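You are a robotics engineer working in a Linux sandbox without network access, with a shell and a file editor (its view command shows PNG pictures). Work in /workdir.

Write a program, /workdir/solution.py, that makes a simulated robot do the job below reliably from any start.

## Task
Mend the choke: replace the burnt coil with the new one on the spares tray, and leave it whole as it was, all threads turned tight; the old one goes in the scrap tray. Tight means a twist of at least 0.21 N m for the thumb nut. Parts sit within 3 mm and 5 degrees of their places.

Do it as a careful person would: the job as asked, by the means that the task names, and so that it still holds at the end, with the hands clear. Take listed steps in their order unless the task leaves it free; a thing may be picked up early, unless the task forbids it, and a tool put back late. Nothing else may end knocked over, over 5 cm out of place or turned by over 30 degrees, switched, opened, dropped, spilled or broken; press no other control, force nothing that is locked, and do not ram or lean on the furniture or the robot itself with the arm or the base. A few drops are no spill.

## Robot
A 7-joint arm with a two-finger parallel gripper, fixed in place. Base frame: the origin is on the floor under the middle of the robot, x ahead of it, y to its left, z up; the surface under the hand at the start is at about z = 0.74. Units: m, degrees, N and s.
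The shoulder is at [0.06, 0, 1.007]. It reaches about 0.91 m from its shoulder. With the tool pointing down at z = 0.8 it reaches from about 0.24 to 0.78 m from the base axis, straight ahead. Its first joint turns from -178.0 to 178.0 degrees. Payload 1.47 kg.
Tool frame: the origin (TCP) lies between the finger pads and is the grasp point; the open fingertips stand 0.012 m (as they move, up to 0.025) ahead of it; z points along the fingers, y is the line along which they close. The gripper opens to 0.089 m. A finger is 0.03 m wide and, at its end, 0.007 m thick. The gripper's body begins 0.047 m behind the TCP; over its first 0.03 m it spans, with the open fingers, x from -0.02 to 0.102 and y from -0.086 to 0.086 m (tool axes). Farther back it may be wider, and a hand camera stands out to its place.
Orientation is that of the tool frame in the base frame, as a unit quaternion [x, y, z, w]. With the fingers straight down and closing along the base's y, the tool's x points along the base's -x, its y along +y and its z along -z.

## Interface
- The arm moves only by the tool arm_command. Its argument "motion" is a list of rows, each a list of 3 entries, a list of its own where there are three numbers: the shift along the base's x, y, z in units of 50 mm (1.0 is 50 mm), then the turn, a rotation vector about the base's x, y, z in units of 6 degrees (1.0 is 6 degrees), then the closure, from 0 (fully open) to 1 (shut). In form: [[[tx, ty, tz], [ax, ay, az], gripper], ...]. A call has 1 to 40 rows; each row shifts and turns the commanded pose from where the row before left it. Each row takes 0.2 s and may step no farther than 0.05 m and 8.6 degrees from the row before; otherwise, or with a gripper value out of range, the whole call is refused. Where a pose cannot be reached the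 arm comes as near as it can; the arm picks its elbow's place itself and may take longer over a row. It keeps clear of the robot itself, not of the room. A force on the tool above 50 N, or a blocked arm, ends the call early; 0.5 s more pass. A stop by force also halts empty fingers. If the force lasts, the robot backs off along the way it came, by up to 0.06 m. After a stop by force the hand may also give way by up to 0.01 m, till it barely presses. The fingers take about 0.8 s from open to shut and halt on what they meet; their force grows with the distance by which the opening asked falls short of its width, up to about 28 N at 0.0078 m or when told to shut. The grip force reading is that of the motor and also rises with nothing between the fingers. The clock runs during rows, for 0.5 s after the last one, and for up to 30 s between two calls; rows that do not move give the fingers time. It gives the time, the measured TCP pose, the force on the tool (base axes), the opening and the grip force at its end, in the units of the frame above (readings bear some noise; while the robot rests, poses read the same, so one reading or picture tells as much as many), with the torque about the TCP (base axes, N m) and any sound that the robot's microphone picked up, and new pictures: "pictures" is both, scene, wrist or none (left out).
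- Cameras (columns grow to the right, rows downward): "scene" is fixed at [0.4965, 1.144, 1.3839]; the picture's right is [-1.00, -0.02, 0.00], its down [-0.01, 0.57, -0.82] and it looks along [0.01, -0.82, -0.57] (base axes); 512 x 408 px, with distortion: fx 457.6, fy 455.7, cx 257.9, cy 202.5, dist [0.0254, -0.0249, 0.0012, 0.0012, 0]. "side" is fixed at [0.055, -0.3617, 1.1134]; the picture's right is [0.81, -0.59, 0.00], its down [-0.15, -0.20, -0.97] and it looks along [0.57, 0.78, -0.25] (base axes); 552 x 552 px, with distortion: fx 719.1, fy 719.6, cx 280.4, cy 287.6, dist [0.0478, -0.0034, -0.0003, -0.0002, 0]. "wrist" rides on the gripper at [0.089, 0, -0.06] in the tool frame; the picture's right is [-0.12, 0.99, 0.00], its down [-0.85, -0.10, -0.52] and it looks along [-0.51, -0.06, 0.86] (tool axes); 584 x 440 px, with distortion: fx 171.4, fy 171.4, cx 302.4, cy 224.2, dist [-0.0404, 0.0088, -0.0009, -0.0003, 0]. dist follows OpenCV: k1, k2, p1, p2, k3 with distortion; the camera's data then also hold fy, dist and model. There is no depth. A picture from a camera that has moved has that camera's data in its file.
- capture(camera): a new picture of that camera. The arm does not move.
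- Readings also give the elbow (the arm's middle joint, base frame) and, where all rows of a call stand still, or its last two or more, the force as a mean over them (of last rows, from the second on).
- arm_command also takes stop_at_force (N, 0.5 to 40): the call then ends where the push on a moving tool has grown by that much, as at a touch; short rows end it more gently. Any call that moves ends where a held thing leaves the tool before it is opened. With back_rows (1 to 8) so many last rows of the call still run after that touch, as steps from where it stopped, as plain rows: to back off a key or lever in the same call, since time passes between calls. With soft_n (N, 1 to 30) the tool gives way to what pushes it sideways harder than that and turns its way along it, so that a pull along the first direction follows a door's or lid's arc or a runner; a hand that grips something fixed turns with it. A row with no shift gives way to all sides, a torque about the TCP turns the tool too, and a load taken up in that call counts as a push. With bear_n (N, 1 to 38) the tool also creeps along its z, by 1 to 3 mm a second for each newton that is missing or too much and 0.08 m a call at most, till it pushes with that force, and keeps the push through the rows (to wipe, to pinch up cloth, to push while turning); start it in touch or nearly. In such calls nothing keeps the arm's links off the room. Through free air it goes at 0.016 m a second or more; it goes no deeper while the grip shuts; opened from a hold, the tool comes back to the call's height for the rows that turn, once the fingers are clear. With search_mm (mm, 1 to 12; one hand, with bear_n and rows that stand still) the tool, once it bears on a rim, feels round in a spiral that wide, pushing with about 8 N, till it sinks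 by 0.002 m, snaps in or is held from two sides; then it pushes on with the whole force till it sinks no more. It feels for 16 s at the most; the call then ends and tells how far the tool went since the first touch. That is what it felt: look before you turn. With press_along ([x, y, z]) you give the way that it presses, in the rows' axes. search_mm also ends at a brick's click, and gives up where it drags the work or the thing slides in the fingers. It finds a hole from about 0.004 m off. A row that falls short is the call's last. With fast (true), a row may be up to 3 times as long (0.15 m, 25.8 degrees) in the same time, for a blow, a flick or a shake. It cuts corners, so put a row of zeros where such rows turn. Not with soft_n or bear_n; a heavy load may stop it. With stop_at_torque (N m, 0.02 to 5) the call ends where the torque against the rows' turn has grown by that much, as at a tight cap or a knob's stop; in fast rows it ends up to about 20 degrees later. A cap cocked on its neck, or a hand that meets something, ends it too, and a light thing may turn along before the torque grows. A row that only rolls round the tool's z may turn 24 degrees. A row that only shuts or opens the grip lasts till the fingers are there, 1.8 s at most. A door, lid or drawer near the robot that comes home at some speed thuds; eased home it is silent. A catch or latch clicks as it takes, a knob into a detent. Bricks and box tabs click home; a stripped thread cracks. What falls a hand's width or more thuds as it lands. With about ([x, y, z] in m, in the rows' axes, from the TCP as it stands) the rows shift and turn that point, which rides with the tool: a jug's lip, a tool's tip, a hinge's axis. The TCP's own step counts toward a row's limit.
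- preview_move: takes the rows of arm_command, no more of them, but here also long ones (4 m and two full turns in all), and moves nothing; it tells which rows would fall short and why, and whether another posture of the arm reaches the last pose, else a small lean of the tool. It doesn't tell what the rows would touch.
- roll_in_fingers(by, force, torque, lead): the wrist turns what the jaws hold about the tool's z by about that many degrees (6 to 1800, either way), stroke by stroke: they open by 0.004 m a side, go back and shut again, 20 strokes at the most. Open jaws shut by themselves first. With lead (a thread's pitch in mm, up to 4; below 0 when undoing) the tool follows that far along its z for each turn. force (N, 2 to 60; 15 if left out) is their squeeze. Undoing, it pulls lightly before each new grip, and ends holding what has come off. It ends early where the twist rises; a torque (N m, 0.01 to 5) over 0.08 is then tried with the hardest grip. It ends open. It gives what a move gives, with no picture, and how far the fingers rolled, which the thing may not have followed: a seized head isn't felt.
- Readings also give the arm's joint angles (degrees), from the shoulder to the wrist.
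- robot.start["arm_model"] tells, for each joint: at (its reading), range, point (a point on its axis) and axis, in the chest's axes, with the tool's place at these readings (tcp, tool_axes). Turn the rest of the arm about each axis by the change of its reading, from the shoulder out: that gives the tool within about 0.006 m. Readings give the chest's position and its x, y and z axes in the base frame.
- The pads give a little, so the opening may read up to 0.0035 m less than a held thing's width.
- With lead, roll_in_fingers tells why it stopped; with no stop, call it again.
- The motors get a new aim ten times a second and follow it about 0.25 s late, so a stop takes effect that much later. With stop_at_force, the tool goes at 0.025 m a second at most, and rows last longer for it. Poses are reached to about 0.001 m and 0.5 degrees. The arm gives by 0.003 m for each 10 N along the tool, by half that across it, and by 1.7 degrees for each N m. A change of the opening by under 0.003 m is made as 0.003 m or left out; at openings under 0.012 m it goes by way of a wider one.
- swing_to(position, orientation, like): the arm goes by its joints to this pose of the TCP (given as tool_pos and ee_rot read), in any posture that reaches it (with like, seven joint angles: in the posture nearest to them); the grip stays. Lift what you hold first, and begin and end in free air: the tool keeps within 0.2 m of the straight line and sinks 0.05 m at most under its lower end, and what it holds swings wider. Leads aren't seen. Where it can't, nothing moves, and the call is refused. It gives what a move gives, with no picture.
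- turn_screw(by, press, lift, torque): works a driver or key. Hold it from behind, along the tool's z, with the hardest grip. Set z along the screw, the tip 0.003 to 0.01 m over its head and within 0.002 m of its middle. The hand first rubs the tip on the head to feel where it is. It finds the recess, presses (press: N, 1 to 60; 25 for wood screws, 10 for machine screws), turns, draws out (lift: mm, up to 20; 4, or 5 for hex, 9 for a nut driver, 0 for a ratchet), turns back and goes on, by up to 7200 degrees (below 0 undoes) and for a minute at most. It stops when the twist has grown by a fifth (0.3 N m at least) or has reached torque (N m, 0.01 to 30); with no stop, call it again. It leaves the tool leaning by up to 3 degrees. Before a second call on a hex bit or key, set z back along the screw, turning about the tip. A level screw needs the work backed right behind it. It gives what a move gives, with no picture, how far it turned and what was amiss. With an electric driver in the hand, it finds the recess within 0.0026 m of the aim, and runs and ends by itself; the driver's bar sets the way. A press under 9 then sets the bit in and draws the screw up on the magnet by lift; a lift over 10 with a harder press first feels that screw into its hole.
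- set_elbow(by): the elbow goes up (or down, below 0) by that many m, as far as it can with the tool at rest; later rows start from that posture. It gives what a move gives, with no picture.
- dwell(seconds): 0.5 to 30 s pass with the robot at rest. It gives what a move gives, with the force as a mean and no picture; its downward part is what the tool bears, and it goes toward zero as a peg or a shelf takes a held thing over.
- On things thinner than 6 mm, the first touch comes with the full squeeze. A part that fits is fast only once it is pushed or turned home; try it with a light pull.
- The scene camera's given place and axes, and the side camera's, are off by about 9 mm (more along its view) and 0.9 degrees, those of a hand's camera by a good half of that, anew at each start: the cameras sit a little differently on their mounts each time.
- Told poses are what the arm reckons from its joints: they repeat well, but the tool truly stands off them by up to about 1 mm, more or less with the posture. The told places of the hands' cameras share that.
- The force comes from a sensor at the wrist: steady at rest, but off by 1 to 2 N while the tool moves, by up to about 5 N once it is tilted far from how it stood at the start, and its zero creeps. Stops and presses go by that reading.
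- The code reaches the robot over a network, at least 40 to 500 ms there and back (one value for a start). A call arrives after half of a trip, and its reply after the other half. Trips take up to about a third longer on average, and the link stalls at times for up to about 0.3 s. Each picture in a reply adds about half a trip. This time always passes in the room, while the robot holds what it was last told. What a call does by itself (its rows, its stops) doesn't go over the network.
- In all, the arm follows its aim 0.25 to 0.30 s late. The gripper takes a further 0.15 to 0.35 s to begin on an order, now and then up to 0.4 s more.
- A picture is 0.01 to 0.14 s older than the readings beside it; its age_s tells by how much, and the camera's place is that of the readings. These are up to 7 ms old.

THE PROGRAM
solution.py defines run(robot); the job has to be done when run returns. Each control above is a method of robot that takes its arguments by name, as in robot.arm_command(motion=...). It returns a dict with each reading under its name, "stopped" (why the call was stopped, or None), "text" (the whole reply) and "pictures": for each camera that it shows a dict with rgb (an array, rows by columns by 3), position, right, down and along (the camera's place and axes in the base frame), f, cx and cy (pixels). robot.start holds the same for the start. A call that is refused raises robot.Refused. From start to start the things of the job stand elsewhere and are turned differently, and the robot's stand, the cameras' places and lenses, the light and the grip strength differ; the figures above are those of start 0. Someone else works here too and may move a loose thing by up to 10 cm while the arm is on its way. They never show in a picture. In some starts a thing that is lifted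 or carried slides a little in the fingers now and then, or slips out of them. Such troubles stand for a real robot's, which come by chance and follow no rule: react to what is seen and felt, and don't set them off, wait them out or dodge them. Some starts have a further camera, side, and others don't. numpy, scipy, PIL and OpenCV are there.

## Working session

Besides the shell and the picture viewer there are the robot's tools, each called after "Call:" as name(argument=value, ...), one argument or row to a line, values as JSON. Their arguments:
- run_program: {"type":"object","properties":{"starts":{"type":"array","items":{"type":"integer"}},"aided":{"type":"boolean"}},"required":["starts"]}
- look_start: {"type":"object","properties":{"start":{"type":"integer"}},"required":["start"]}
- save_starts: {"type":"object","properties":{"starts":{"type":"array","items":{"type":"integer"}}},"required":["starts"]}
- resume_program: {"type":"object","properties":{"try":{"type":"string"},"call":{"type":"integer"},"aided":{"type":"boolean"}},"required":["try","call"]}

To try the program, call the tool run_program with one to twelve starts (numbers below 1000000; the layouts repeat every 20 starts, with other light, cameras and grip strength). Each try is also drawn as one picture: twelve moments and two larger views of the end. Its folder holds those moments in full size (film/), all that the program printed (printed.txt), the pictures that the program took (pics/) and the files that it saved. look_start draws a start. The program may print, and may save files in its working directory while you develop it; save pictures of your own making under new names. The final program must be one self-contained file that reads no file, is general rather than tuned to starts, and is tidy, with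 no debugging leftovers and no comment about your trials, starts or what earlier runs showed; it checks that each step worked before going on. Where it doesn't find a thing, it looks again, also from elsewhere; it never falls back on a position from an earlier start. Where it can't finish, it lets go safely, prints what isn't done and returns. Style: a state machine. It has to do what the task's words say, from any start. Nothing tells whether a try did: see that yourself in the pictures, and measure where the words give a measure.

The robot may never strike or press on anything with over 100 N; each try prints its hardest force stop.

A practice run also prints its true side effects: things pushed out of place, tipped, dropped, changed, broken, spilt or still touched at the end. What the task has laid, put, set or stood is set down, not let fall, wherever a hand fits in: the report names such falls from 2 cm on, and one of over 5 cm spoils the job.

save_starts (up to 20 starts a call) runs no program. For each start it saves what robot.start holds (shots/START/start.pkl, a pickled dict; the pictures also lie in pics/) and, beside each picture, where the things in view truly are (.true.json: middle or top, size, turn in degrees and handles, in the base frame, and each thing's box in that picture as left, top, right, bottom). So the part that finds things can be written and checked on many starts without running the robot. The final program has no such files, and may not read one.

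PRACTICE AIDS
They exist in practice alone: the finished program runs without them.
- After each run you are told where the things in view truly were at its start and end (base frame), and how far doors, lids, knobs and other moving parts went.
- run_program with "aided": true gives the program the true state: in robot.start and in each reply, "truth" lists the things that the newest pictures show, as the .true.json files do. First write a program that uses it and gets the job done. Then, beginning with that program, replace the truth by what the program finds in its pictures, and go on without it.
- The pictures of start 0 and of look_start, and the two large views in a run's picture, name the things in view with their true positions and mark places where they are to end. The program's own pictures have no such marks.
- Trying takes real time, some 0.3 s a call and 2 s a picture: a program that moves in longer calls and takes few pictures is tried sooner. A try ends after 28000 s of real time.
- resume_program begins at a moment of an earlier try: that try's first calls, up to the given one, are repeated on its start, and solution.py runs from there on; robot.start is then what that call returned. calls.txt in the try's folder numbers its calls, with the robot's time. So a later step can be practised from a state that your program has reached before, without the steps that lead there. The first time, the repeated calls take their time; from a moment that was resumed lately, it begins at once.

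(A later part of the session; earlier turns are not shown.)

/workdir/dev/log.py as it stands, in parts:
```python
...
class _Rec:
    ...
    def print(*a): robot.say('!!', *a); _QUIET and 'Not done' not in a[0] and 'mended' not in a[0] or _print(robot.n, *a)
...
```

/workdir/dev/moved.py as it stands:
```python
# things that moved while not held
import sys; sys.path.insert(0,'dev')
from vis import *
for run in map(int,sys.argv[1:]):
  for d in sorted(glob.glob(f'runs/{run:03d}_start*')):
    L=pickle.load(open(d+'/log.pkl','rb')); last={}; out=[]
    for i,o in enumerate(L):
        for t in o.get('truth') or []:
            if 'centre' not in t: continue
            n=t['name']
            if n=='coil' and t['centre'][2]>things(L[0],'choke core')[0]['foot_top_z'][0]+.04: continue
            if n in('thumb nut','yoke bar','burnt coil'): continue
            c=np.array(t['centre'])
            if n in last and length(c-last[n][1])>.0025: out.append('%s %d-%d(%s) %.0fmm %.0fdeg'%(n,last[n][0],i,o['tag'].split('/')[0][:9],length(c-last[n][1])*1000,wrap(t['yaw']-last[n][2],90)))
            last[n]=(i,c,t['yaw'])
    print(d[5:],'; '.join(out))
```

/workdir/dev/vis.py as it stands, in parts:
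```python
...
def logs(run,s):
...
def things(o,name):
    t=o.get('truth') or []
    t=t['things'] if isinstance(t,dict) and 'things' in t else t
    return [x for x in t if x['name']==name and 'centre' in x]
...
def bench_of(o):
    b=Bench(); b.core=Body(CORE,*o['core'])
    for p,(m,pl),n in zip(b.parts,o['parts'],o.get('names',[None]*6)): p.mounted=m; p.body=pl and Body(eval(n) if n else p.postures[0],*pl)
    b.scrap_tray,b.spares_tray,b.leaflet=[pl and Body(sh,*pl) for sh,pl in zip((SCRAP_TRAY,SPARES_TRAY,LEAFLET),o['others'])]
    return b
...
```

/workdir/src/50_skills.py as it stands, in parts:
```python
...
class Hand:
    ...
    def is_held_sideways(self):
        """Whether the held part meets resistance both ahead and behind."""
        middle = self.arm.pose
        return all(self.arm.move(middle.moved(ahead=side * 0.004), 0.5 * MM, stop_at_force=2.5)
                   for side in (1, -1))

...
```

```bash
cd /workdir && for r in 013 014 015 016 017 018 019 020 021 022 023 024 025 026 027 028 029; do for d in runs/${r}_start*; do [ -f $d/trace.txt ] && grep -B1 'slipped out' $d/trace.txt | grep '^#' | sed -E "s|^|${d#runs/} |" | sed -E 's/stop_at_//; s/([^0-9])0\./\1./g' | cut -c1-230; done; done
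```

```text
016_start0 #231 t456.4 fit_new_coil/fit/thread_on/go_over/travel 15  p[.5438,.3198,.9312] h4.9 t2.5,-.1 j27 F[.1,.4,.0] M-.01 w.0 g23 : INJECTED the held thing left the tool heard=thud
017_start20 #360 t746.5 fit_nuts/fit/thread_on/approach/move 4 _force=6 p[.5748,.3686,.8937] h-33.2 t.1,-.4 j62 F[-1.8,-2.4,11.6] M.02 w.0 g22 in row 3: FORCE
017_start21 #334 t637.5 fit_nuts/fit/thread_on/approach/move 3 _force=6 p[.4179,.5224,.8873] h24.1 t-.1,.3 j36 F[-.6,.5,3.6] M.0 w.0 g21 in row 3: FORCE
017_start21 #475 t839.8 recover/park/set_down/go_over/travel 6  p[.4399,.4875,.9068] h31.3 t-.8,.5 j26 F[-1.2,-.1,-.2] M.0 w.0 g22 in row 3: the held thing left the tool
017_start21 #565 t978.2 recover/park/set_down/go_over/travel 6  p[.4346,.4831,.9039] h33.1 t.6,.1 j25 F[-1.1,.2,-.6] M.01 w.0 g22 in row 3: the held thing left the tool
017_start21 #887 t1406.8 fit_nuts/fit/thread_on/approach/move 3 _force=6 p[.4115,.5077,.8872] h29.9 t.2,.1 j31 F[-1.0,1.7,2.1] M.01 w.0 g22 in row 3: FORCE
017_start26 #91 t199.9 remove_nuts/lay_aside/park/set_down/go_over/travel 27  p[.7221,-.0432,.9113] h73.5 t.2,.1 j-87 F[.0,-.1,.1] M.0 w.0 g19 in row 14: the held thing left the tool heard=thud
017_start26 #224 t471.3 fit_new_coil/fit/take_squarely/park/set_down/go_over/travel 17  p[.8144,.1447,.9394] h43.3 t40.1,-.1 j-70 F[-.4,-.6,.1] M.01 w.0 g19 in row 6: the held thing left the tool heard=thud
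017_start26 #367 t740.7 fit_new_coil/fit/take_squarely/park/set_down/go_over/travel 24  p[.5395,-.0105,.9229] h-1.6 t46.1,-.1 j-169 F[-.4,-.8,.2] M.09 w.0 g18 in row 20: the held thing left the tool heard=thud
017_start27 #1021 t1509.3 fit_nuts/fit/thread_on/approach/move 3 _force=6 p[.3587,-.383,.9032] h-125.0 t.3,-1.3 j70 F[-.7,-.5,2.0] M.0 w.0 g23 in row 3: the held thing left the tool
017_start27 #1103 t1641.2 fit_nuts/fit/thread_on/approach/move 3 _force=6 p[.3578,-.3774,.9013] h-124.8 t.1,-1.0 j68 F[.4,.7,2.0] M.01 w.0 g16 in row 3: the held thing left the tool
017_start27 #1549 t2237.3 fit_nuts/fit/thread_on/approach/move 1 _force=6 p[.3545,-.3691,.8889] h-122.6 t.4,.1 j66 F[.1,-.4,.2] M.03 w.0 g20 in row 1: FORCE
017_start27 #1609 t2336.6 fit_nuts/fit/thread_on/go_over/travel 16  p[.4943,-.421,.8974] h-44.0 t-.0,.3 j-11 F[.1,.2,1.1] M.03 w.0 g21 in row 4: the held thing left the tool
017_start33 #278 t576.9 fit_yoke/fit/thread_on/go_over/travel 16  p[.4634,.512,.9153] h56.8 t.1,.1 j0 F[.2,.2,-.4] M-.02 w.0 g15 in row 5: the held thing left the tool heard=thud
017_start38 #305 t665.1 fit_nuts/fit/thread_on/approach/move 3 _force=6 p[.5011,.4544,.9048] h127.8 t.1,.2 j-71 F[.5,-.4,.2] M.01 w.0 g16 in row 1: the held thing left the tool
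017_start38 #363 t780.6 fit_nuts/fit/thread_on/go_over/travel 18  p[.5961,.3463,.907] h34.6 t-.2,-.3 j2 F[.2,-.6,.3] M.02 w.0 g22 in row 5: the held thing left the tool
017_start38 #685 t1275.9 recover/park/set_down/move 26 _force=5 p[.5995,.3429,.8593] h32.3 t-.1,-.0 j4 F[.9,-.6,-.1] M.02 w.0 g20 in row 10: the held thing left the tool heard=thud
017_start38 #1061 t1859.3 fit_nuts/fit/thread_on/approach/move 3 _force=6 p[.5,.4487,.9049] h124.0 t.2,.7 j-69 F[1.0,-.2,.4] M.03 w.0 g20 in row 3: the held thing left the tool
017_start39 #852 t1344.6 recover/park/set_down/go_over/travel 13  p[.2734,.5148,.9197] h129.4 t-.0,-.4 j-52 F[.1,-.8,.2] M.0 w.0 g20 in row 3: the held thing left the tool
017_start39 #933 t1489.1 fit_nuts/fit/thread_on/go_over/travel 17  p[.263,.4789,.9129] h123.8 t-.2,-.1 j-44 F[-.2,-.6,.2] M.0 w.0 g23 in row 14: the held thing left the tool heard=thud
017_start39 #1364 t2086.0 fit_nuts/fit/thread_on/approach/move 3 _force=6 p[.2476,.5318,.9077] h152.7 t-.1,.9 j-69 F[.3,-.4,.0] M.0 w.0 g22 in row 3: the held thing left the tool
020_start37 #185 t383.9 remove_yoke/lay_aside/park/set_down/go_over/travel/glide 30  p[.4978,.3082,.9167] h-39.0 t-.2,-.2 j75 F[.1,.2,-.4] M.02 w.0 g23 in row 4: the held thing left the tool
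020_start39 #184 t396.0 remove_yoke/lay_aside/take_off/draw_off/ease 13 _force=12.0 p[.2871,.5139,.8887] h137.1 t-.1,.3 j-58 F[-.4,-.3,-.1] M.01 w.0 g20 in row 12: the held thing left the tool
021_start10 #135 t289.0 remove_nuts/lay_aside/take_off/unscrew/draw_off/ease 11 _force=4.0 p[.534,.3275,.891] h-175.3 t-.1,-.1 j-134 F[.3,.3,.0] M.0 w.0 g20 in row 11: the held thing left the tool
021_start10 #241 t489.3 _exercise/_drop/take_squarely/park/set_down/move 26 _force=5 p[.3937,.336,.8388] h45.1 t20.0,.1 j6 F[.0,-.5,.6] M-.01 w.0356 g2 in row 20: the held thing left the tool
021_start10 #288 t567.2 _exercise/_drop/go_over/travel/glide 13  p[.6175,.278,.9331] h80.3 t.0,.2 j-55 F[-.1,-.5,.4] M-.02 w.0352 g2 in row 13: the held thing left the tool heard=thud
021_start11 #165 t379.3 remove_nuts/lay_aside/park/set_down/move 26 _force=5 p[.5727,.1669,.8848] h17.8 t.4,-.2 j4 F[.2,.3,-.4] M.0 w.0 g16 in row 5: the held thing left the tool heard=thud
021_start12 #191 t481.9 scrap_burnt_coil/sight_scrap_tray/track/look_over/go_over/travel/glide 20  p[.3572,.5037,.9376] h5.0 t.1,-.5 j59 F[-1.0,.3,.0] M-.01 w.0117 g2 in row 4: the held thing left the tool
021_start12 #472 t1113.3 _exercise/park/set_down/go_over/travel/glide 9  p[.1596,.5387,.9141] h69.2 t.3,.0 j1 F[-.5,.4,-.7] M-.02 w.0 g23 in row 8: the held thing left the tool heard=thud
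021_start12 #516 t1215.6 _exercise/_drop/take_squarely/park/set_down/move 26 _force=5 p[.1297,.5069,.8054] h41.2 t49.8,-.1 j144 F[-1.4,1.2,-1.5] M-.23 w.0 g20 in row 23: the held thing left the tool
021_start13 #171 t362.6 remove_yoke/lay_aside/take_off/draw_off/ease 12 _force=12.0 p[.5352,.3838,.8737] h105.1 t.2,.1 j-55 F[-.3,.3,.2] M.0 w.0 g21 in row 7: the held thing left the tool
021_start13 #440 t863.4 _exercise/park/set_down/go_over/travel/glide 13  p[.6559,.2831,.9158] h25.7 t.2,.1 j-2 F[-.3,.4,.8] M.01 w.0 g23 in row 13: the held thing left the tool
021_start13 #457 t891.2 _exercise/park/set_down/go_over/travel/glide 8  p[.6328,.2788,.918] h41.9 t.2,.1 j-17 F[-.6,.3,1.4] M.01 w.0 g23 in row 5: the held thing left the tool
021_start13 #840 t1616.0 _exercise/take_squarely/park/set_down/go_over/travel/glide 8  p[.6977,.1848,.9288] h14.3 t9.8,-.0 j2 F[-.2,.1,.2] M.0 w.0 g21 in row 5: the held thing left the tool
021_start13 #858 t1651.2 _exercise/take_squarely/park/set_down/go_over/travel/glide 8  p[.7112,.2,.9256] h18.3 t15.3,.1 j-1 F[-.5,.0,.1] M.0 w.025 g2 in row 5: the held thing left the tool
021_start13 #1069 t2041.3 _exercise/park/set_down/move 26 _force=5 p[.4755,.2239,.8424] h28.0 t-.1,.1 j3 F[-.4,-.8,-.3] M.03 w.0 g23 in row 16: the held thing left the tool
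021_start2 #164 t346.6 remove_nuts/lay_aside/park/set_down/go_over/travel/glide 27  p[.4715,.2441,.9159] h68.6 t.3,.2 j-37 F[.3,.0,-.1] M.0 w.0 g22 in row 21: the held thing left the tool heard=thud
021_start2 #689 t1427.5 _exercise/_drop/go_over/travel/glide 8  p[.5896,.3542,.94] h27.8 t.4,.4 j3 F[.1,-.5,-.1] M.01 w.0 g17 in row 5: the held thing left the tool
021_start4 #91 t208.7 remove_nuts/lay_aside/park/set_down/go_over/travel/glide 27  p[.448,.4118,.9118] h-177.0 t.1,.2 j-133 F[-.1,.1,.1] M-.01 w.0 g15 in row 4: the held thing left the tool
021_start4 #614 t1255.3 _exercise/park/set_down/move 26 _force=5 p[.3154,.5549,.8093] h65.1 t-.1,.2 j1 F[-.1,-.1,-.2] M.0 w.0 g17 in row 21: the held thing left the tool
021_start4 #655 t1325.3 _exercise/_drop/go_over/travel/glide 10  p[.4773,.2875,.9357] h41.5 t-.3,-.2 j-10 F[.2,.1,-.7] M.0 w.0392 g1 in row 8: the held thing left the tool heard=thud
021_start5 #206 t441.6 scrap_burnt_coil/take_off/draw_off/ease 31 _force=12.0 p[.4883,.1942,.8699] h74.9 t.2,-.0 j-51 F[-.3,-.3,1.0] M-.03 w.04 g1 in row 18: the held thing left the tool
021_start5 #616 t1223.2 _exercise/take_squarely/park/set_down/go_over/travel/glide 6  p[.5803,.3566,.9666] h34.4 t-10.0,.0 j5 F[-.1,.4,.8] M.0 w.016 g2 in row 6: the held thing left the tool heard=thud
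021_start5 #728 t1442.3 _exercise/take_squarely/park/set_down/go_over/travel/glide 27  p[.6181,.2064,.9091] h50.2 t35.2,-.5 j-64 F[-.3,.2,.9] M-.05 w.0 g22 in row 22: the held thing left the tool heard=thud
021_start5 #1018 t2030.0 _exercise/park/set_down/go_over/travel/glide 28  p[.4335,.2783,.9278] h161.9 t.2,.3 j-126 F[.0,-.2,1.2] M-.05 w.0252 g2 in row 7: the held thing left the tool heard=thud
021_start7 #187 t375.1 remove_yoke/lay_aside/park/set_down/go_over/travel/glide 6  p[.2339,-.3352,.9011] h-102.3 t-.2,-.3 j49 F[-.3,.1,.2] M.02 w.0 g21 in row 6: the held thing left the tool heard=thud
021_start7 #885 t1725.9 _exercise/park/set_down/go_over/travel/glide 5  p[.2342,-.334,.9006] h-102.3 t.3,.1 j45 F[.3,.3,-.3] M.0 w.0 g20 in row 5: the held thing left the tool heard=thud
021_start7 #902 t1753.8 _exercise/park/set_down/go_over/travel/glide 5  p[.2336,-.3338,.8703] h-103.1 t.3,-.2 j44 F[.2,.8,.1] M.0 w.0 g23 in row 4: the held thing left the tool
021_start7 #919 t1782.7 _exercise/park/set_down/go_over/travel/glide 5  p[.234,-.3353,.9002] h-102.3 t-.0,-.2 j42 F[.8,.5,-.3] M.01 w.0 g21 in row 5: the held thing left the tool
021_start8 #191 t432.6 scrap_burnt_coil/sight_scrap_tray/track/look_over/go_over/travel/glide 17  p[.4995,.2355,.9306] h27.1 t.1,-.1 j-0 F[-.4,.3,-.2] M.0 w.0109 g3 in row 8: the held thing left the tool heard=thud
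021_start8 #447 t958.9 _exercise/_drop/go_over/travel/glide 11  p[.5825,.2985,.9051] h41.2 t-.2,.2 j-15 F[-.5,.0,-.5] M.01 w.0 g22 in row 6: the held thing left the tool heard=thud
021_start8 #676 t1496.6 _exercise/_drop/go_over/travel/glide 8  p[.6104,.3247,.9047] h23.0 t-.2,-.0 j13 F[-.5,-.2,.0] M.03 w.0 g16 in row 6: the held thing left the tool heard=thud
022_start11 #186 t416.8 remove_yoke/lay_aside/park/set_down/go_over/travel/follow 12  p[.4414,.3781,.8064] h63.6 t.1,-.2 j-10 F[.0,.1,-.8] M.0 w.0 g16 in row 9: the held thing left the tool heard=thud
022_start11 #490 t985.3 _exercise/_drop/go_over/travel/follow 5  p[.4052,.3638,.8068] h46.4 t-.1,-.3 j-1 F[-.1,.2,-.6] M-.01 w.0 g16 in row 5: the held thing left the tool
022_start11 #937 t1804.0 _exercise/take_squarely/park/set_down/go_over/travel/follow 31  p[.6195,.352,.8793] h-38.4 t.0,-.3 j65 F[.3,.5,-1.1] M.0 w.0 g12 in row 5: the held thing left the tool
022_start11 #1020 t1964.8 _exercise/_drop/go_over/travel/follow 6  p[.4875,.386,.8326] h41.7 t.0,.0 j6 F[.5,.7,-1.0] M-.01 w.0 g16 in row 6: the held thing left the tool
022_start11 #1061 t2039.7 _exercise/take_squarely/park/set_down/go_over/travel/follow 3  p[.4065,.468,.8517] h75.7 t-15.2,.1 j-12 F[.7,.0,-1.4] M-.03 w.014 g20 
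022_start12 #607 t1350.4 _exercise/_drop/go_over/travel/follow 8  p[.4257,.5347,.8478] h127.2 t.2,.3 j-59 F[-.2,-.1,-.3] M.0 w.0 g21 in row 4: the held thing left the tool
022_start12 #624 t1387.1 _exercise/_drop/go_over/travel/follow 9  p[.4265,.532,.8479] h127.9 t.0,.4 j-59 F[-.3,.1,-.3] M.0 w.0 g23 in row 4: the held thing left the tool
022_start12 #641 t1426.9 _exercise/_drop/go_over/travel/follow 7  p[.4115,.5362,.8755] h106.9 t.0,-.2 j-39 F[-.1,-.3,-1.0] M.0 w.0 g20 in row 6: the held thing left the tool
022_start13 #870 t1572.5 _exercise/take_squarely/park/set_down/move 6 _force=5 p[.4596,.2352,.8214] h30.6 t25.0,.1 j-30 F[-.2,-.1,.6] M-.02 w.0 g22 in row 1: the held thing left the tool
022_start14 #189 t440.5 remove_yoke/lay_aside/park/set_down/move 6 _force=5 p[.5022,.2944,.7918] h33.7 t.3,-.0 j2 F[.0,.5,.0] M.01 w.0 g20 in row 6: the held thing left the tool
022_start14 #689 t1449.1 _exercise/_drop/take_squarely/park/set_down/go_over/travel/swing 0  p[.3766,.5511,.9381] h60.6 t57.3,.5 j-24 F[-1.3,1.5,-1.1] M-.21 w.0 g21  thing left the tool heard=thud
022_start14 #838 t1750.2 _exercise/park/set_down/go_over/travel/follow 9  p[.3795,.352,.8418] h62.5 t.3,.0 j-14 F[-.9,.1,-.8] M-.01 w.0367 g1 in row 5: the held thing left the tool
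022_start16 #500 t1013.0 _exercise/_drop/take_squarely/park/set_down/go_over/travel/follow 16  p[.4939,.4903,.8781] h31.8 t30.0,-.1 j37 F[.1,.0,-.4] M.01 w.0157 g2 in row 8: the held thing left the tool
022_start16 #544 t1091.4 _exercise/_drop/go_over/travel/follow 3  p[.4514,.296,.833] h37.1 t.1,.0 j3 F[.4,.5,.2] M.02 w.0413 g0 in row 3: the held thing left the tool
022_start16 #863 t1670.8 _exercise/take_squarely/park/set_down/go_over/travel/swing 0  p[.4602,.2748,.8235] h11.1 t8.1,-.1 j31 F[-.6,3.0,-.6] M-.04 w.0327 g2  thing left the tool
022_start18 #78 t194.7 remove_nuts/lay_aside/park/set_down/go_over/travel/follow 27  p[.5003,.4542,.891] h-163.8 t-.1,-.0 j-137 F[.1,-.5,-.1] M.01 w.0 g22 in row 1: the held thing left the tool
022_start18 #722 t1398.6 _exercise/take_squarely/park/set_down/go_over/travel/follow 12  p[.5466,.3798,.8617] h47.3 t.0,.3 j-6 F[.1,-.7,.4] M.0 w.0 g23 in row 4: the held thing left the tool
022_start18 #970 t1872.6 _exercise/_drop/take_squarely/park/set_down/go_over/travel/follow 13  p[.4174,.4245,.8323] h57.5 t.0,.0 j-6 F[.0,-.9,.1] M.02 w.0 g23 in row 5: the held thing left the tool
022_start19 #353 t697.5 _exercise/take_squarely/park/set_down/go_over/travel/follow 16  p[.4264,.3907,.8133] h47.0 t10.0,-.3 j-1 F[-.4,-1.0,.1] M.02 w.0 g19 in row 16: the held thing left the tool
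022_start19 #443 t841.6 _exercise/park/set_down/go_over/travel/follow 7  p[.1544,.4472,.8119] h79.7 t.1,-.2 j-0 F[-.2,-1.0,.5] M.01 w.0 g19 in row 4: the held thing left the tool
022_start19 #653 t1224.4 _exercise/_drop/go_over/travel/follow 9  p[.3912,.4227,.843] h52.0 t-.0,-.3 j1 F[-.9,-.7,.0] M.01 w.0 g21 in row 5: the held thing left the tool
022_start19 #717 t1334.2 _exercise/take_squarely/park/set_down/go_over/travel/follow 6  p[.4667,.4065,.8146] h44.3 t14.5,.2 j-5 F[-.3,-1.1,.5] M.02 w.0 g20 in row 6: the held thing left the tool
022_start7 #185 t373.6 remove_yoke/lay_aside/park/set_down/go_over/travel/follow 8  p[.2581,-.3535,.8387] h-107.5 t.3,-.0 j47 F[-.1,-.1,-.1] M.01 w.0 g21 in row 6: the held thing left the tool heard=thud
022_start7 #201 t405.3 _exercise/_drop/take_squarely/park/set_down/go_over/travel/follow 15  p[.3826,-.4089,.9187] h-100.0 t-.1,-.1 j39 F[-.1,-.1,-.3] M.0 w.0396 g1 in row 6: the held thing left the tool
022_start7 #245 t489.3 _exercise/scrap_burnt_coil/set_down/go_over/travel/follow 33  p[.3805,-.4209,.9084] h7.3 t-11.5,-.0 j-61 F[-.4,.0,-.1] M-.01 w.0013 g3 in row 9: the held thing left the tool heard=thud
022_start7 #298 t595.3 _exercise/_drop/take_squarely/park/set_down/go_over/travel/follow 23  p[.2702,-.3972,.8388] h-58.8 t35.8,.4 j-89 F[-4.5,3.1,4.6] M-.09 w.0 g22 in row 12: the force on the tool passed its limit at 50 N (the
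022_start7 #1008 t1760.6 _exercise/_drop 3  p[.3643,-.3184,.8518] h-44.8 t-16.7,-5.3 j-9 F[.0,.0,-.4] M.01 w.0 g23 in row 3: the held thing left the tool heard=thud
022_start7 #1152 t1971.2 _exercise/park/set_down/move 6 _force=5 p[.5156,-.4153,.7728] h-42.1 t.1,.1 j-12 F[.3,.2,-.3] M.02 w.0 g19 in row 6: the held thing left the tool
022_start8 #717 t1392.0 _exercise/_drop/go_over/travel/follow 5  p[.4643,.352,.8046] h41.2 t-.2,.3 j1 F[-.3,-.3,-.1] M.02 w.0 g23 in row 5: the held thing left the tool
022_start8 #998 t1943.5 _exercise/_drop/go_over/travel/follow 5  p[.5156,.3355,.8461] h36.1 t-.1,-.1 j5 F[-.1,.3,-.1] M.02 w.0 g20 in row 5: the held thing left the tool
023_start42 #165 t359.7 remove_nuts/lay_aside/park/set_down/move 6 _force=5 p[.4859,.1921,.7985] h24.7 t.1,-.1 j-14 F[-.2,.6,-.1] M-.01 w.0 g22 in row 4: the held thing left the tool
023_start42 #198 t433.0 scrap_burnt_coil/take_off/draw_off/ease 30 _force=12.0 p[.4909,.3944,.8531] h41.3 t.1,-.3 j-19 F[-.2,.4,-.4] M-.02 w.0343 g1 in row 10: the held thing left the tool
023_start42 #282 t591.4 fit_new_coil/fit/thread_on/go_over/travel/follow 11  p[.5282,.3705,.9186] h48.8 t-.1,-.0 j-29 F[-.4,.6,-.3] M-.02 w.0 g14 in row 9: the held thing left the tool heard=thud
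023_start45 #92 t222.3 remove_nuts/lay_aside/park/set_down/go_over/travel/follow 27  p[.6362,.2318,.8047] h44.4 t.2,-.3 j-20 F[-.2,-.4,.1] M.0 w.0 g21 in row 24: the held thing left the tool
023_start45 #253 t531.8 fit_new_coil/fit/thread_on/go_over/travel/follow 19  p[.6021,.2932,.8274] h-1.0 t-.2,.2 j24 F[-.1,-.1,.6] M.0 w.0076 g2 in row 4: the held thing left the tool
023_start49 #221 t436.4 fit_new_coil/fit/take_squarely/park/set_down/go_over/travel/follow 18  p[.3165,.2881,.8336] h48.4 t.4,.3 j0 F[-.1,.4,.8] M.0 w.042 g0 in row 18: the held thing left the tool
023_start49 #301 t569.9 fit_nuts/fit/thread_on/go_over/travel/follow 13  p[.1794,.5739,.8088] h90.0 t-.1,.2 j-0 F[.0,.6,.8] M-.01 w.0 g23 in row 4: the held thing left the tool
023_start51 #338 t640.5 fit_nuts/fit/thread_on/go_over/travel/follow 11  p[.4718,.3488,.8146] h54.9 t.2,.2 j-8 F[.2,.3,.8] M.0 w.0 g23 in row 5: the held thing left the tool
027_start52 #86 t189.5 remove_nuts/lay_aside/park/set_down/go_over/travel/follow 33  p[.2764,.5116,.8989] h177.9 t.1,-.0 j-104 F[-.5,-.1,.0] M.0 w.0 g20 in row 8: the held thing left the tool heard=thud
027_start55 #305 t596.9 _exercise/take_squarely/park/set_down/go_over/travel/follow 5  p[.289,.459,.8635] h38.4 t45.0,-.2 j119 F[-.5,-1.2,-.6] M.09 w.0 g22 in row 3: the held thing left the tool
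027_start59 #164 t400.7 remove_nuts/lay_aside/park/set_down/go_over/travel/follow 27  p[.2996,.4114,.8674] h136.8 t.2,-.4 j-73 F[.2,.0,-.3] M.0 w.0 g22 in row 14: the held thing left the tool heard=thud
027_start59 #197 t476.2 _exercise/_drop/take_squarely/take_off/draw_off/ease 31 _force=12.0 p[.3118,.4872,.8531] h137.2 t-.2,.2 j-62 F[-.2,-.1,.3] M.0 w.0403 g0 in row 10: the held thing left the tool
027_start60 #178 t379.6 _exercise/_drop/take_squarely/take_off/draw_off/ease 32 _force=12.0 p[.639,.3312,.8522] h-33.6 t.1,-.1 j51 F[-.5,-.1,2.3] M-.01 w.008 g28 in row 9: the held thing left the tool
027_start67 #231 t453.2 _exercise/_drop/go_over/travel/follow 6  p[.3542,-.3001,.9077] h-45.5 t.3,.0 j12 F[.3,-.2,-.2] M-.01 w.0092 g2 in row 5: the held thing left the tool
028_start52 #150 t308.4 remove_nuts/lay_aside/park/set_down/go_over/travel/follow 9  p[.2592,.5207,.8965] h-148.2 t.1,-.1 j-122 F[.0,.1,.2] M.0 w.0 g21 in row 5: the held thing left the tool
028_start52 #721 t1360.1 _exercise/take_squarely/park/set_down/go_over/travel/follow 5  p[.2953,.3628,.945] h-1.0 t59.4,5.5 j119 F[-.6,-1.1,.0] M.16 w.0 g23 in row 5: the held thing left the tool
028_start52 #742 t1398.7 _exercise/take_squarely/park/set_down/go_over/travel/follow 12  p[.2169,.4291,.8291] h70.3 t35.4,.5 j-126 F[-1.0,-.4,-.2] M-.04 w.0 g20 
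028_start52 #1055 t1905.2 _exercise/take_squarely/park/set_down/go_over/travel/follow 11  p[.2122,.6716,.8152] h78.8 t15.3,.1 j6 F[-.9,-.5,-.5] M-.01 w.0 g23 in row 5: the held thing left the tool
028_start59 #347 t853.6 _exercise/take_squarely/take_off/grasp/shut_on/shut/open 1  p[.2033,.4461,.7846] h158.7 t-.4,.2 j-66 F[-.5,-1.2,3.3] M.0 w.0 g22 in row 1: the held thing left the tool
028_start59 #462 t1079.7 _exercise/_drop/take_squarely/park/set_down/move 6 _force=5 p[.1635,.4368,.7873] h76.8 t61.9,.1 j90 F[-.7,.4,.6] M-.12 w.0 g18 in row 6: the held thing left the tool
028_start59 #629 t1407.2 _exercise/take_squarely/park/set_down/go_over/travel/follow 5  p[.1445,.3881,.9608] h81.7 t-14.7,-.1 j-4 F[-.7,.4,1.0] M.03 w.036 g1 in row 5: the held thing left the tool heard=thud
028_start60 #438 t857.7 _exercise/park/set_down/go_over/travel/follow 4  p[.4677,.2518,.8094] h23.5 t.0,-.1 j8 F[.1,.4,.1] M-.01 w.0 g18 in row 4: the held thing left the tool
028_start60 #597 t1115.9 _exercise/park/set_down/go_over/travel/follow 4  p[.4465,.3518,.8335] h37.4 t.1,-.1 j10 F[.1,-.1,.8] M-.01 w.0296 g2 in row 4: the held thing left the tool
028_start60 #1017 t1865.8 _exercise/_drop/go_over/travel/follow 10  p[.6649,.229,.8372] h18.3 t-.1,-.1 j2 F[-.1,-.2,-.7] M-.02 w.0 g23 in row 5: the held thing left the tool
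028_start60 #1056 t1937.7 _exercise/_drop/take_squarely/park/set_down/go_over/travel/follow 24  p[.4203,.3976,.8177] h8.3 t58.7,-.1 j153 F[.2,-.2,.3] M.04 w.0 g21 in row 24: the held thing left the tool
028_start60 #1128 t2076.2 _exercise/take_squarely/park/set_down/move 6 _force=5 p[.677,.1881,.7961] h17.2 t35.0,-.1 j-51 F[.5,.5,1.4] M.06 w.0 g23 in row 6: the held thing left the tool
028_start63 #372 t777.9 _exercise/_drop/go_over/travel/follow 4  p[.59,-.0462,.8201] h-1.1 t-.2,-.1 j-5 F[.1,-.8,-.6] M.01 w.0 g18 in row 4: the held thing left the tool
028_start63 #410 t841.5 _exercise/park/set_down/go_over/travel/follow 9  p[.5177,-.0501,.8105] h-46.2 t-.1,-.2 j37 F[-.1,-.7,-.3] M.0 w.0 g21 in row 9: the held thing left the tool
028_start63 #560 t1108.7 _exercise/_drop/go_over/travel/follow 7  p[.6925,.0916,.8696] h44.0 t-.4,-.0 j-31 F[.3,-.9,-.8] M.01 w.0 g22 in row 4: the held thing left the tool
028_start63 #829 t1751.4 _exercise/take_squarely/park/set_down/go_over/travel/follow 24  p[.4991,-.1644,.8082] h-20.6 t61.7,.2 j-36 F[-.2,-.8,-.7] M.09 w.0 g23 in row 24: the held thing left the tool
028_start67 #587 t1373.1 _exercise/_drop/go_over/travel/follow 5  p[.2832,-.3542,.8317] h-62.4 t.1,.2 j5 F[.4,.1,.8] M-.01 w.0 g23 in row 5: the held thing left the tool
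028_start67 #606 t1402.6 _exercise/_drop/take_squarely/park/set_down/go_over/travel/follow 15  p[.3969,-.2835,.8015] h-49.5 t.1,-.4 j11 F[.5,.4,1.1] M.0 w.0 g23 in row 4: the held thing left the tool
029_start52 #382 t682.2 _exercise/_drop/take_squarely/park/set_down/go_over/travel/follow 7  p[.1936,.4716,.8154] h74.5 t-.4,.3 j10 F[-.3,-.2,.0] M.0 w.0 g23 in row 5: the held thing left the tool
029_start52 #1008 t1655.1 _exercise/_drop/take_squarely/park/set_down/go_over/travel/follow 7  p[.1595,.5126,.8144] h79.8 t-.1,.3 j-4 F[-.3,.1,-.2] M.01 w.0 g22 in row 7: the held thing left the tool
029_start54 #253 t576.1 _exercise/scrap_burnt_coil/take_off/grasp/shut_on/shut/open 1  p[.5886,.3556,.7865] h-32.8 t-15.0,.2 j47 F[-.1,-.3,-.0] M.01 w.0475 g21 in row 1: the held thing left the tool
029_start57 #835 t1593.0 _exercise/take_squarely/take_off/grasp/shut_on/shut/open 1  p[.4342,.1814,.7912] h-122.8 t40.4,.0 j142 F[-.4,.4,1.2] M.04 w.0 g22 in row 1: the held thing left the tool
029_start59 #397 t900.6 _exercise/park/set_down/go_over/travel/follow 14  p[.4253,.3925,.8095] h47.4 t-.0,-.3 j-20 F[-.4,-.2,.9] M-.01 w.0 g23 in row 14: the held thing left the tool
029_start59 #627 t1351.6 _exercise/_drop/go_over/travel/follow 7  p[.1747,.5181,.9122] h79.0 t.2,-.1 j3 F[-.8,.5,1.7] M.01 w.0331 g2 in row 6: the held thing left the tool
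029_start59 #956 t1993.6 _exercise/_drop/go_over/travel/follow 8  p[.2983,.4046,.8931] h53.7 t.0,.4 j8 F[-.3,1.0,1.1] M.01 w.0 g23 in row 7: the held thing left the tool
029_start60 #271 t540.2 _exercise/park/set_down/go_over/travel/follow 7  p[.6627,.2076,.8089] h-29.0 t.1,.2 j49 F[-.2,-.5,.4] M-.01 w.0 g22 in row 6: the held thing left the tool
029_start60 #726 t1310.4 _exercise/_drop/go_over/travel/follow 8  p[.5435,.3313,.9255] h35.4 t-.1,-.1 j3 F[.6,.6,.3] M-.01 w.0164 g2 in row 7: the held thing left the tool
029_start63 #80 t201.6 remove_nuts/lay_aside/park/set_down/go_over/travel/follow 11  p[.6089,-.0581,.8951] h138.2 t.1,.1 j-135 F[-.9,.1,-.7] M-.01 w.0 g22 in row 5: the held thing left the tool heard=thud
029_start67 #182 t369.9 remove_yoke/lay_aside/take_off/draw_off/ease 14 _force=12.0 p[.3348,-.415,.8776] h-125.7 t-.0,-.4 j71 F[.3,.4,-.1] M-.01 w.0 g22 in row 11: the held thing left the tool
029_start67 #324 t609.8 _exercise/park/set_down/go_over/travel/follow 7  p[.4812,-.4106,.8002] h-62.8 t-.1,-.4 j22 F[-.2,-.2,.0] M.0 w.0 g22 in row 4: the held thing left the tool
029_start67 #454 t815.0 _exercise/_drop/take_squarely/park/set_down/go_over/travel/follow 10  p[.4996,-.4335,.8276] h-50.3 t4.8,-.2 j10 F[.4,-.5,.8] M.01 w.0 g16 in row 8: the held thing left the tool
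029_start67 #590 t1044.6 _exercise/park/set_down/go_over/travel/follow 4  p[.4927,-.4132,.7997] h-120.3 t.2,.1 j68 F[.5,.0,.4] M.02 w.0 g23 in row 4: the held thing left the tool
029_start67 #655 t1152.0 _exercise/take_squarely/park/set_down/go_over/travel/follow 9  p[.2994,-.3097,.8383] h-52.3 t.2,-.1 j1 F[.2,.1,.7] M.01 w.0 g23 in row 4: the held thing left the tool
029_start67 #843 t1461.8 _exercise/_drop/go_over/travel/follow 7  p[.3459,-.325,.9184] h-48.5 t-.5,-.2 j0 F[.4,.5,.6] M.0 w.0092 g2 in row 7: the held thing left the tool
```

```bash
cd /workdir/dev && cat vis.py | head -60; cat > t19.py <<'EOF'
from vis import *
for run,s,a,b in ((29,63,80,110),(27,52,86,120)):
    L=logs(run,s)
    for o in L:
        if a<o['n']<b:
            print(run,s,o['n'],o['clock'],[(np.round(t['centre'],3).tolist(),t.get('tilt')) for t in things(o,'thumb nut')])
EOF
python3 t19.py
```

```text
import os; os.environ["OMP_NUM_THREADS"]=os.environ["OPENBLAS_NUM_THREADS"]="1"
import sys,pickle,glob,time,types
sys.path.insert(0,'/workdir/dev')
_m=types.ModuleType('sol'); sys.modules['sol']=_m
exec(compile(''.join(open(f).read() for f in sorted(glob.glob('/workdir/src/*.py'))),'sol','exec'),_m.__dict__)
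from sol import *
np.set_printoptions(precision=4,suppress=True,linewidth=200)
WHOLE=choke_shape([(NUT[0],-35,100),(NUT[0],35,100),(YOKE[0],0,82),(GOOD_COIL[0],-35,30),(BURNT_COIL[0],35,30)])
def wview(o,mount=None):
    mount=o.get('mount',np.zeros(6)) if mount is None else mount
    return View(o['pictures']['wrist'],o['white'],mount,[hand_body(np.array(o['tool_pos']),Rotation.from_quat(o['ee_rot']).as_matrix(),o['grip_width'])])
def draw(view,bodies,size=400,margin=12,text=None,gamma=.8):
    if not isinstance(bodies,list): bodies=[bodies]
    P=[]
    for b in bodies:
        e=np.vstack([b.shape.edges,b.shape.loose_edges])
        if not len(e): e=np.vstack([p for c,p in b.shape.patches])
        w=b.to_world(e[:,:3]); P.append(view.project(w[view.sees(w,b)]))
    P=np.vstack(P)
    if not len(P): P=np.array([[0,0],[500,400.]])
    c=(P.min(0)+P.max(0))/2; h=(P.max(0)-P.min(0)).max()/2+margin; k=size/2/h
    M=np.array([[k,0,size/2-k*c[0]],[0,k,size/2-k*c[1]]])
    im=cv2.warpAffine(np.clip(view.rgb[...,::-1]**gamma*230,0,255).astype(np.uint8),M,(size,size),flags=cv2.INTER_CUBIC)
    for p in P: cv2.circle(im,tuple(np.round((p*k+M[:,2])*16).astype(int).tolist()),14,(255,0,255),-1,cv2.LINE_AA,4)
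    if text: cv2.putText(im,text,(3,16),0,.5,(0,255,255),1)
    return im
def sheet(ims,n,path='/workdir/view/a.png'):
    ims=list(ims)+[ims[0]*0]*(-len(ims)%n)
    cv2.imwrite(path,np.vstack([np.hstack(ims[i:i+n]) for i in range(0,len(ims),n)]))

def logs(run,s):
    L=pickle.load(open(f'/workdir/runs/{run:03d}_start{s}/log.pkl','rb'))
    if 'rgb' not in L[0]['pictures']['wrist']:
        for c in ('wrist','scene','side'):
            for o,f in zip([o for o in L if c in o['pictures']],sorted(glob.glob(f'/workdir/runs/{run:03d}_start{s}/pics/*_{c}.png'),key=lambda f:int(f.split('/')[-1].split('_')[0]))):
                o['pictures'][c]['rgb']=cv2.imread(f)[...,::-1]
    w=white_of(L[0]['pictures']['wrist'])
    for o in L: o['white']=w
    return L
def things(o,name):
    t=o.get('truth') or []
    t=t['things'] if isinstance(t,dict) and 'things' in t else t
    return [x for x in t if x['name']==name and 'centre' in x]
def true_choke(o):
    c=things(o,'choke core')[0]; b=things(o,'burnt coil')[0]
    yaw=c['yaw']+180*(abs(wrap(bearing(np.subtract(b['centre'],c['centre']))-c['yaw']))>90)
    sc=(c['size'][0]+c['size'][1]+c['size'][2])/(.15+.084+.112)
    return Body(WHOLE,at_height(c['centre'],(c['foot_top_z'][0]+c['centre'][2]-.056*sc+c['foot_top_z'][1]-.112*sc)/3),turn_z(yaw),sc)
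S12=(1,3,5,6,7,9,12,14,15,17,18,19)
def parts_score(v,b):
    out=[]
    for c,p in b.shape.patches:
        w=b.to_world(p[:,:3]); w=w[v.sees(w,b)]
        out.append('%s:%s'%(c,'%.2f'%sample(v.colours[c],v.project(w)[None]).mean() if len(w)>2 else '-'))
    return ' '.join(out)
def why(v,b,r,F,yr=180,n=2):
    R=[]
    for sc,t in search(v,b,r,.003,yr)[:n]:
        t2=refine([v],t,F); t3=fit([v],t2,F); R.append(t3)
        print('   cand %.2f'%sc,((t3.position-b.position)*1000).round(),'yaw %.0f %.0f %.0f sc %.3f'%(t.yaw,t2.yaw,t3.yaw,t3.scale/b.scale),'col %.2f edge %.2f'%(colour_match(v,t3)[0],edge_support(v,t3)),parts_score(v,t3))
29 63 85 212.1 [([0.369, 0.698, 0.009], 0), ([0.645, -0.063, 0.846], 0)]
29 63 87 214.8 [([0.369, 0.698, 0.009], 0), ([0.645, -0.063, 0.846], 0)]
29 63 89 219.1 [([0.369, 0.698, 0.009], 0), ([0.645, -0.063, 0.846], 0)]
29 63 91 226.8 [([0.369, 0.698, 0.009], 0), ([0.645, -0.063, 0.846], 0)]
29 63 93 236.2 [([0.369, 0.698, 0.009], 0), ([0.645, -0.063, 0.846], 0)]
29 63 95 242.1 [([0.369, 0.698, 0.009], 0), ([0.645, -0.063, 0.846], 0)]
29 63 97 245.5 [([0.369, 0.698, 0.009], 0), ([0.645, -0.063, 0.846], 0)]
29 63 99 248.5 [([0.369, 0.698, 0.009], 0), ([0.645, -0.063, 0.846], 0)]
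29 63 101 252.3 [([0.369, 0.698, 0.009], 0), ([0.645, -0.063, 0.846], 0)]
29 63 103 256.5 [([0.369, 0.698, 0.009], 0), ([0.645, -0.063, 0.846], 0)]
29 63 105 259.9 [([0.369, 0.698, 0.009], 0), ([0.645, -0.063, 0.846], 0)]
29 63 109 265.0 [([0.369, 0.698, 0.009], 0), ([0.645, -0.063, 0.846], 0)]
27 52 96 211.5 [([-0.189, 0.103, 0.053], 0), ([0.353, 0.529, 0.85], 0)]
27 52 98 214.2 [([-0.189, 0.103, 0.053], 0), ([0.353, 0.529, 0.85], 0)]
27 52 100 218.8 [([-0.189, 0.104, 0.053], 0), ([0.353, 0.529, 0.85], 0)]
27 52 102 223.2 [([-0.189, 0.103, 0.053], 0), ([0.353, 0.529, 0.85], 0)]
27 52 104 228.5 [([-0.189, 0.104, 0.053], 0), ([0.353, 0.529, 0.85], 0)]
27 52 106 236.8 [([-0.189, 0.103, 0.053], 0), ([0.353, 0.529, 0.85], 0)]
27 52 108 244.1 [([-0.189, 0.104, 0.053], 0), ([0.353, 0.529, 0.85], 0)]
27 52 110 249.4 [([-0.189, 0.103, 0.053], 0), ([0.353, 0.529, 0.85], 0)]
27 52 112 255.9 [([-0.189, 0.103, 0.053], 0), ([0.353, 0.529, 0.85], 0)]
27 52 114 262.8 [([-0.189, 0.103, 0.053], 0), ([0.353, 0.529, 0.85], 0)]
27 52 116 267.9 [([-0.189, 0.104, 0.053], 0), ([0.353, 0.529, 0.85], 0)]
```

```bash
cd /workdir/dev && python3 t12.py 29; python3 ev.py 29 53 915 1000 8; python3 ev.py 29 61 498 560 8; python3 ev.py 29 55 1050 1150 8; python3 ev.py 29 59 938 1000 16; python3 ev.py 29 61 295 400 22;  python3 ev.py 29 57 815 890 22; python3 moved.py 29
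```

```text
53 920 yoke floor
59 942 yoke unseen
61 503 yoke unseen
[53] #918 release 492,450,907 h59 t-0 w34 | !!DROPPED yoke | !!EX: yoke is not to be found | #984 Y1 r.07 572,418,775 y-75 .78/.67 | #990 Y0 r.07 519,390,785 y-55 .60/.71 | #992 Y1 r.07 589,380,781 y105 .78/.73
[61] #501 release 404,566,916 h38 t-0 w36 | !!DROPPED yoke | #525 Y1 r.07 417,572,750 y26 .65/.92 | #531 Y1 r.07 463,512,763 y-74 .81/.67 | #537 Y1 r.07 451,552,837 y1 .64/.67 | #545 Y0 r.07 446,542,826 y-66 .64/.69 | #549 Y1 r.07 462,526,819 y-65 .74/.68 | #555 Y1 r.07 456,546,823 y-2 .68/.67
[55] #1050 shut 315,291,803 h43 t-0 w52 | #1055 release 332,345,952 h48 t0 w61 | !!DROPPED new coil | #1081 G0 r.07 350,395,831 y-24 .65/.75 | #1087 G0 r.07 350,374,821 y-22 .75/.70 | #1091 G0 r.07 315,421,770 y-27 .75/.66 | #1095 G0 r.07 357,380,820 y-22 .79/.72 | #1099 G0 r.07 344,409,831 y-25 .56/.69
[59] #939 release 106,533,796 h98 t-0 w60 | #942 G0 r.02 106,532,742 y98 .88/.94 | !!RESULT coil#915:0/47s | #946 Y0 r.02 306,332,742 y44 .93/.97 | #951 Y0 r.015 306,333,742 y44 .94/.86 | #955 shut 306,333,769 h43 t-0 w26 | !! a part slipped out of fingers | #957 release 298,404,893 h54 t0 w36 | #963 Y0 r.3 308,376,736 y85 .92/.94 | #965 Y0 r.02 305,378,736 y87 .97/.91 | !!re is no room for hand at yoke | #971 Y0 r.02 306,378,736 y87 .91/.95 | !!re is no room for hand at yoke | #977 Y0 r.02 305,378,736 y87 .92/.94 | !!re is no room for hand at yoke | !!RESULT yoke#942:LOST/77s
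[61] #297 release 479,460,844 h48 t0 w39 | !!DROPPED thumb nut | #303 N2 r.3 478,518,740 y-2 1.00/1.00 | #305 N2 r.02 477,518,740 y-3 1.00/.92 | #311 N2 r.015 478,518,741 y-3 1.00/.92 | #312 approach 487,504,771 h124 t60 F[0.6,-2.3,-1.1] | #316 shut 487,505,776 h124 t60 w24 | !!not shut squarely on thumb nut | #326 N2 r.02 474,524,741 y-4 1.00/.96 | #332 N2 r.015 475,524,741 y-4 1.00/1.00 | #333 approach 488,509,778 h131 t60 F[1.2,-2.4,-1.2] | !! hand did not get to its place | #343 N2 r.02 474,525,741 y-6 1.00/.90 | #349 N2 r.015 475,525,741 y-6 1.00/.95 | #350 approach 487,510,776 h129 t60 F[0.5,-2.1,-0.7] | #351 approach 487,510,777 h128 t60 F[0.0,-1.8,-0.1] | #352 approach 487,510,777 h129 t60 F[0.0,-1.1,-0.1] | #354 shut 491,506,779 h129 t60 w0 | !!not shut squarely on thumb nut | #364 N2 r.02 475,526,741 y-6 1.00/.94 | #370 N2 r.015 475,525,742 y-6 1.00/.98 | #371 approach 489,511,776 h129 t60 F[0.6,-2.0,-0.5]
[57] #816 release 472,264,882 h33 t0 w36 | !!DROPPED thumb nut | #822 N1 r.3 429,172,747 y-143 .93/.90 | #824 N1 r.02 428,174,747 y-147 .98/.95 | #830 N1 r.015 429,173,748 y-146 .97/.72 | #831 approach 434,182,788 h-123 t40 F[-0.7,0.8,0.2] | #835 shut 434,181,791 h-123 t40 w0 | !! a part slipped out of fingers | #845 N1 r.02 425,157,748 y-164 .79/.83 | #845 N1 r.3 422,161,746 y-166 1.00/.92 | #850 N1 r.015 423,161,744 y-169 .96/.97 | #851 approach 411,157,800 h22 t10 F[-0.9,0.4,0.0] | !! hand did not get to its place | #857 N1 r.02 424,162,744 y-167 .97/.96 | #862 N1 r.015 423,162,742 y-167 .98/.97 | #863 approach 412,157,799 h21 t10 F[-0.7,0.8,0.0] | !! hand did not get to its place | #869 N1 r.02 425,165,742 y-162 .98/.91 | #873 N1 r.015 426,165,748 y-162 .99/.84 | #874 approach 422,164,801 h18 t15 F[-1.4,0.4,1.3] | !! hand did not get to its place | !!RESULT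 nut#818:LOST/112s
```

View /workdir/view/a.png

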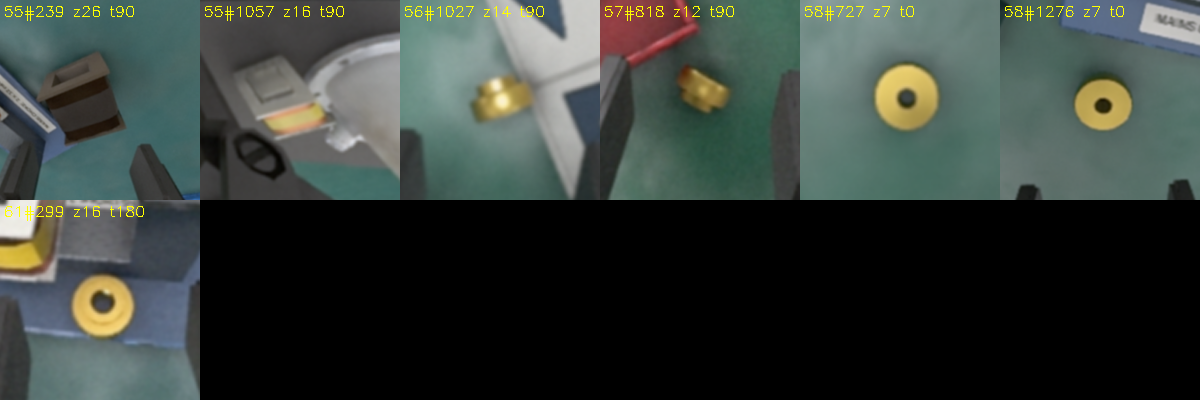

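```bash
cd /workdir/dev && python3 ev.py 29 58 724 930 16; python3 ev.py 29 58 985 1300 30; cat > t20.py <<'EOF'
from vis import *
L=logs(29,59); o=[o for o in L if o['n']==971][0]; b=bench_of(o)
for p in b.parts: print(p.name,p.mounted,None if p.body is None else (p.body.position,round(p.body.yaw)))
print(b.core.position,b.core.yaw,b.scrap_tray.position,b.leaflet.position)
for t in o['truth']: print(t['name'],np.round(t.get('centre',[0]),3),t.get('yaw'),t.get('tilt'))
cv2.imwrite('/workdir/view/a.png',o['pictures']['wrist']['rgb'][...,::-1])
EOF
python3 t20.py
```

```text
[58] #724 release 360,583,765 h93 t-0 w36 | #727 Y0 r.02 361,582,737 y93 1.00/.98 | !!RESULT yoke#695:0/63s | #735 N0 r.3 363,441,738 y2 1.00/.90 | #737 N0 r.02 360,442,738 y-1 1.00/1.00 | #741 N0 r.015 360,443,737 y-4 1.00/.97 | #745 shut 360,442,766 h60 t0 w28 | #756 release 582,347,780 h38 t1 w38 | #765 N1 r.3 580,356,733 y110 1.00/.85 | #769 N1 r.02 579,356,733 y110 1.00/.96 | #773 N1 r.015 579,356,737 y111 .99/.99 | #777 shut 580,355,768 h111 t5 w29 | #789 release 582,343,778 h33 t5 w38 | #792 N0 r.3 560,336,736 y-3 .81/.67 | #794 N0 r.3 561,335,738 y-1 .81/.67 | #796 N0 r.3 560,336,736 y-3 .81/.67
[58] #988 N0 r.3 561,336,737 y-0 .81/.67 | #992 N0 r.3 560,335,738 y-2 .81/.65 | #994 N0 r.3 561,336,738 y0 .81/.67 | #996 N0 r.02 561,336,736 y-7 .96/.92 | #1000 near-NONE | #1002 N0 r.3 561,336,738 y-0 .81/.67 | #1004 N0 r.3 561,335,737 y-0 .81/.65 | #1008 N0 r.02 562,335,736 y-8 .81/.65 | #1008 N0 r.3 561,335,739 y-0 .81/.65 | #1012 N0 r.02 561,335,736 y-8 .97/1.00 | #1016 near-NONE | #1020 N0 r.3 562,336,737 y-0 .81/.67 | #1028 N0 r.02 561,336,736 y-8 .94/1.00 | #1032 near-NONE | #1034 N0 r.3 562,336,738 y0 .81/.65 | #1036 N0 r.3 561,335,738 y-0 .81/.65 | #1040 N0 r.3 561,335,738 y-0 .81/.67 | #1044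 N0 r.02 561,335,736 y-13 .77/.65 | #1044 N1 r.3 563,336,735 y2 .93/.73 | !!humb nut is not to be made out | #1050 N0 r.3 562,335,737 y0 .81/.67 | #1052 N0 r.3 562,335,738 y0 .81/.65 | #1054 N0 r.3 562,336,738 y-0 .81/.65 | #1060 N1 r.3 559,340,737 y-73 1.00/.68 | #1064 near-NONE | #1072 N0 r.3 561,335,740 y5 .81/.65 | #1076 N0 r.3 590,328,736 y2 .99/.95 | #1084 N0 r.3 561,336,739 y5 .81/.65 | #1088 N0 r.3 562,336,737 y4 .99/.97 | #1090 N0 r.3 562,336,738 y-0 .81/.65
thumb nut False (array([0.4454, 0.4106, 0.7416]), 180)
thumb nut False (array([0.2058, 0.411 , 0.7416]), 111)
yoke False (array([0.3054, 0.3777, 0.7361]), 87)
burnt coil False (array([0.5568, 0.1917, 0.7416]), 51)
new coil False (array([0.1064, 0.5324, 0.7416]), 98)
good coil True None
[0.2858 0.5122 0.7416] -42.942449409163885 [0.5601 0.1933 0.7416] [0.4932 0.4918 0.7416]
```

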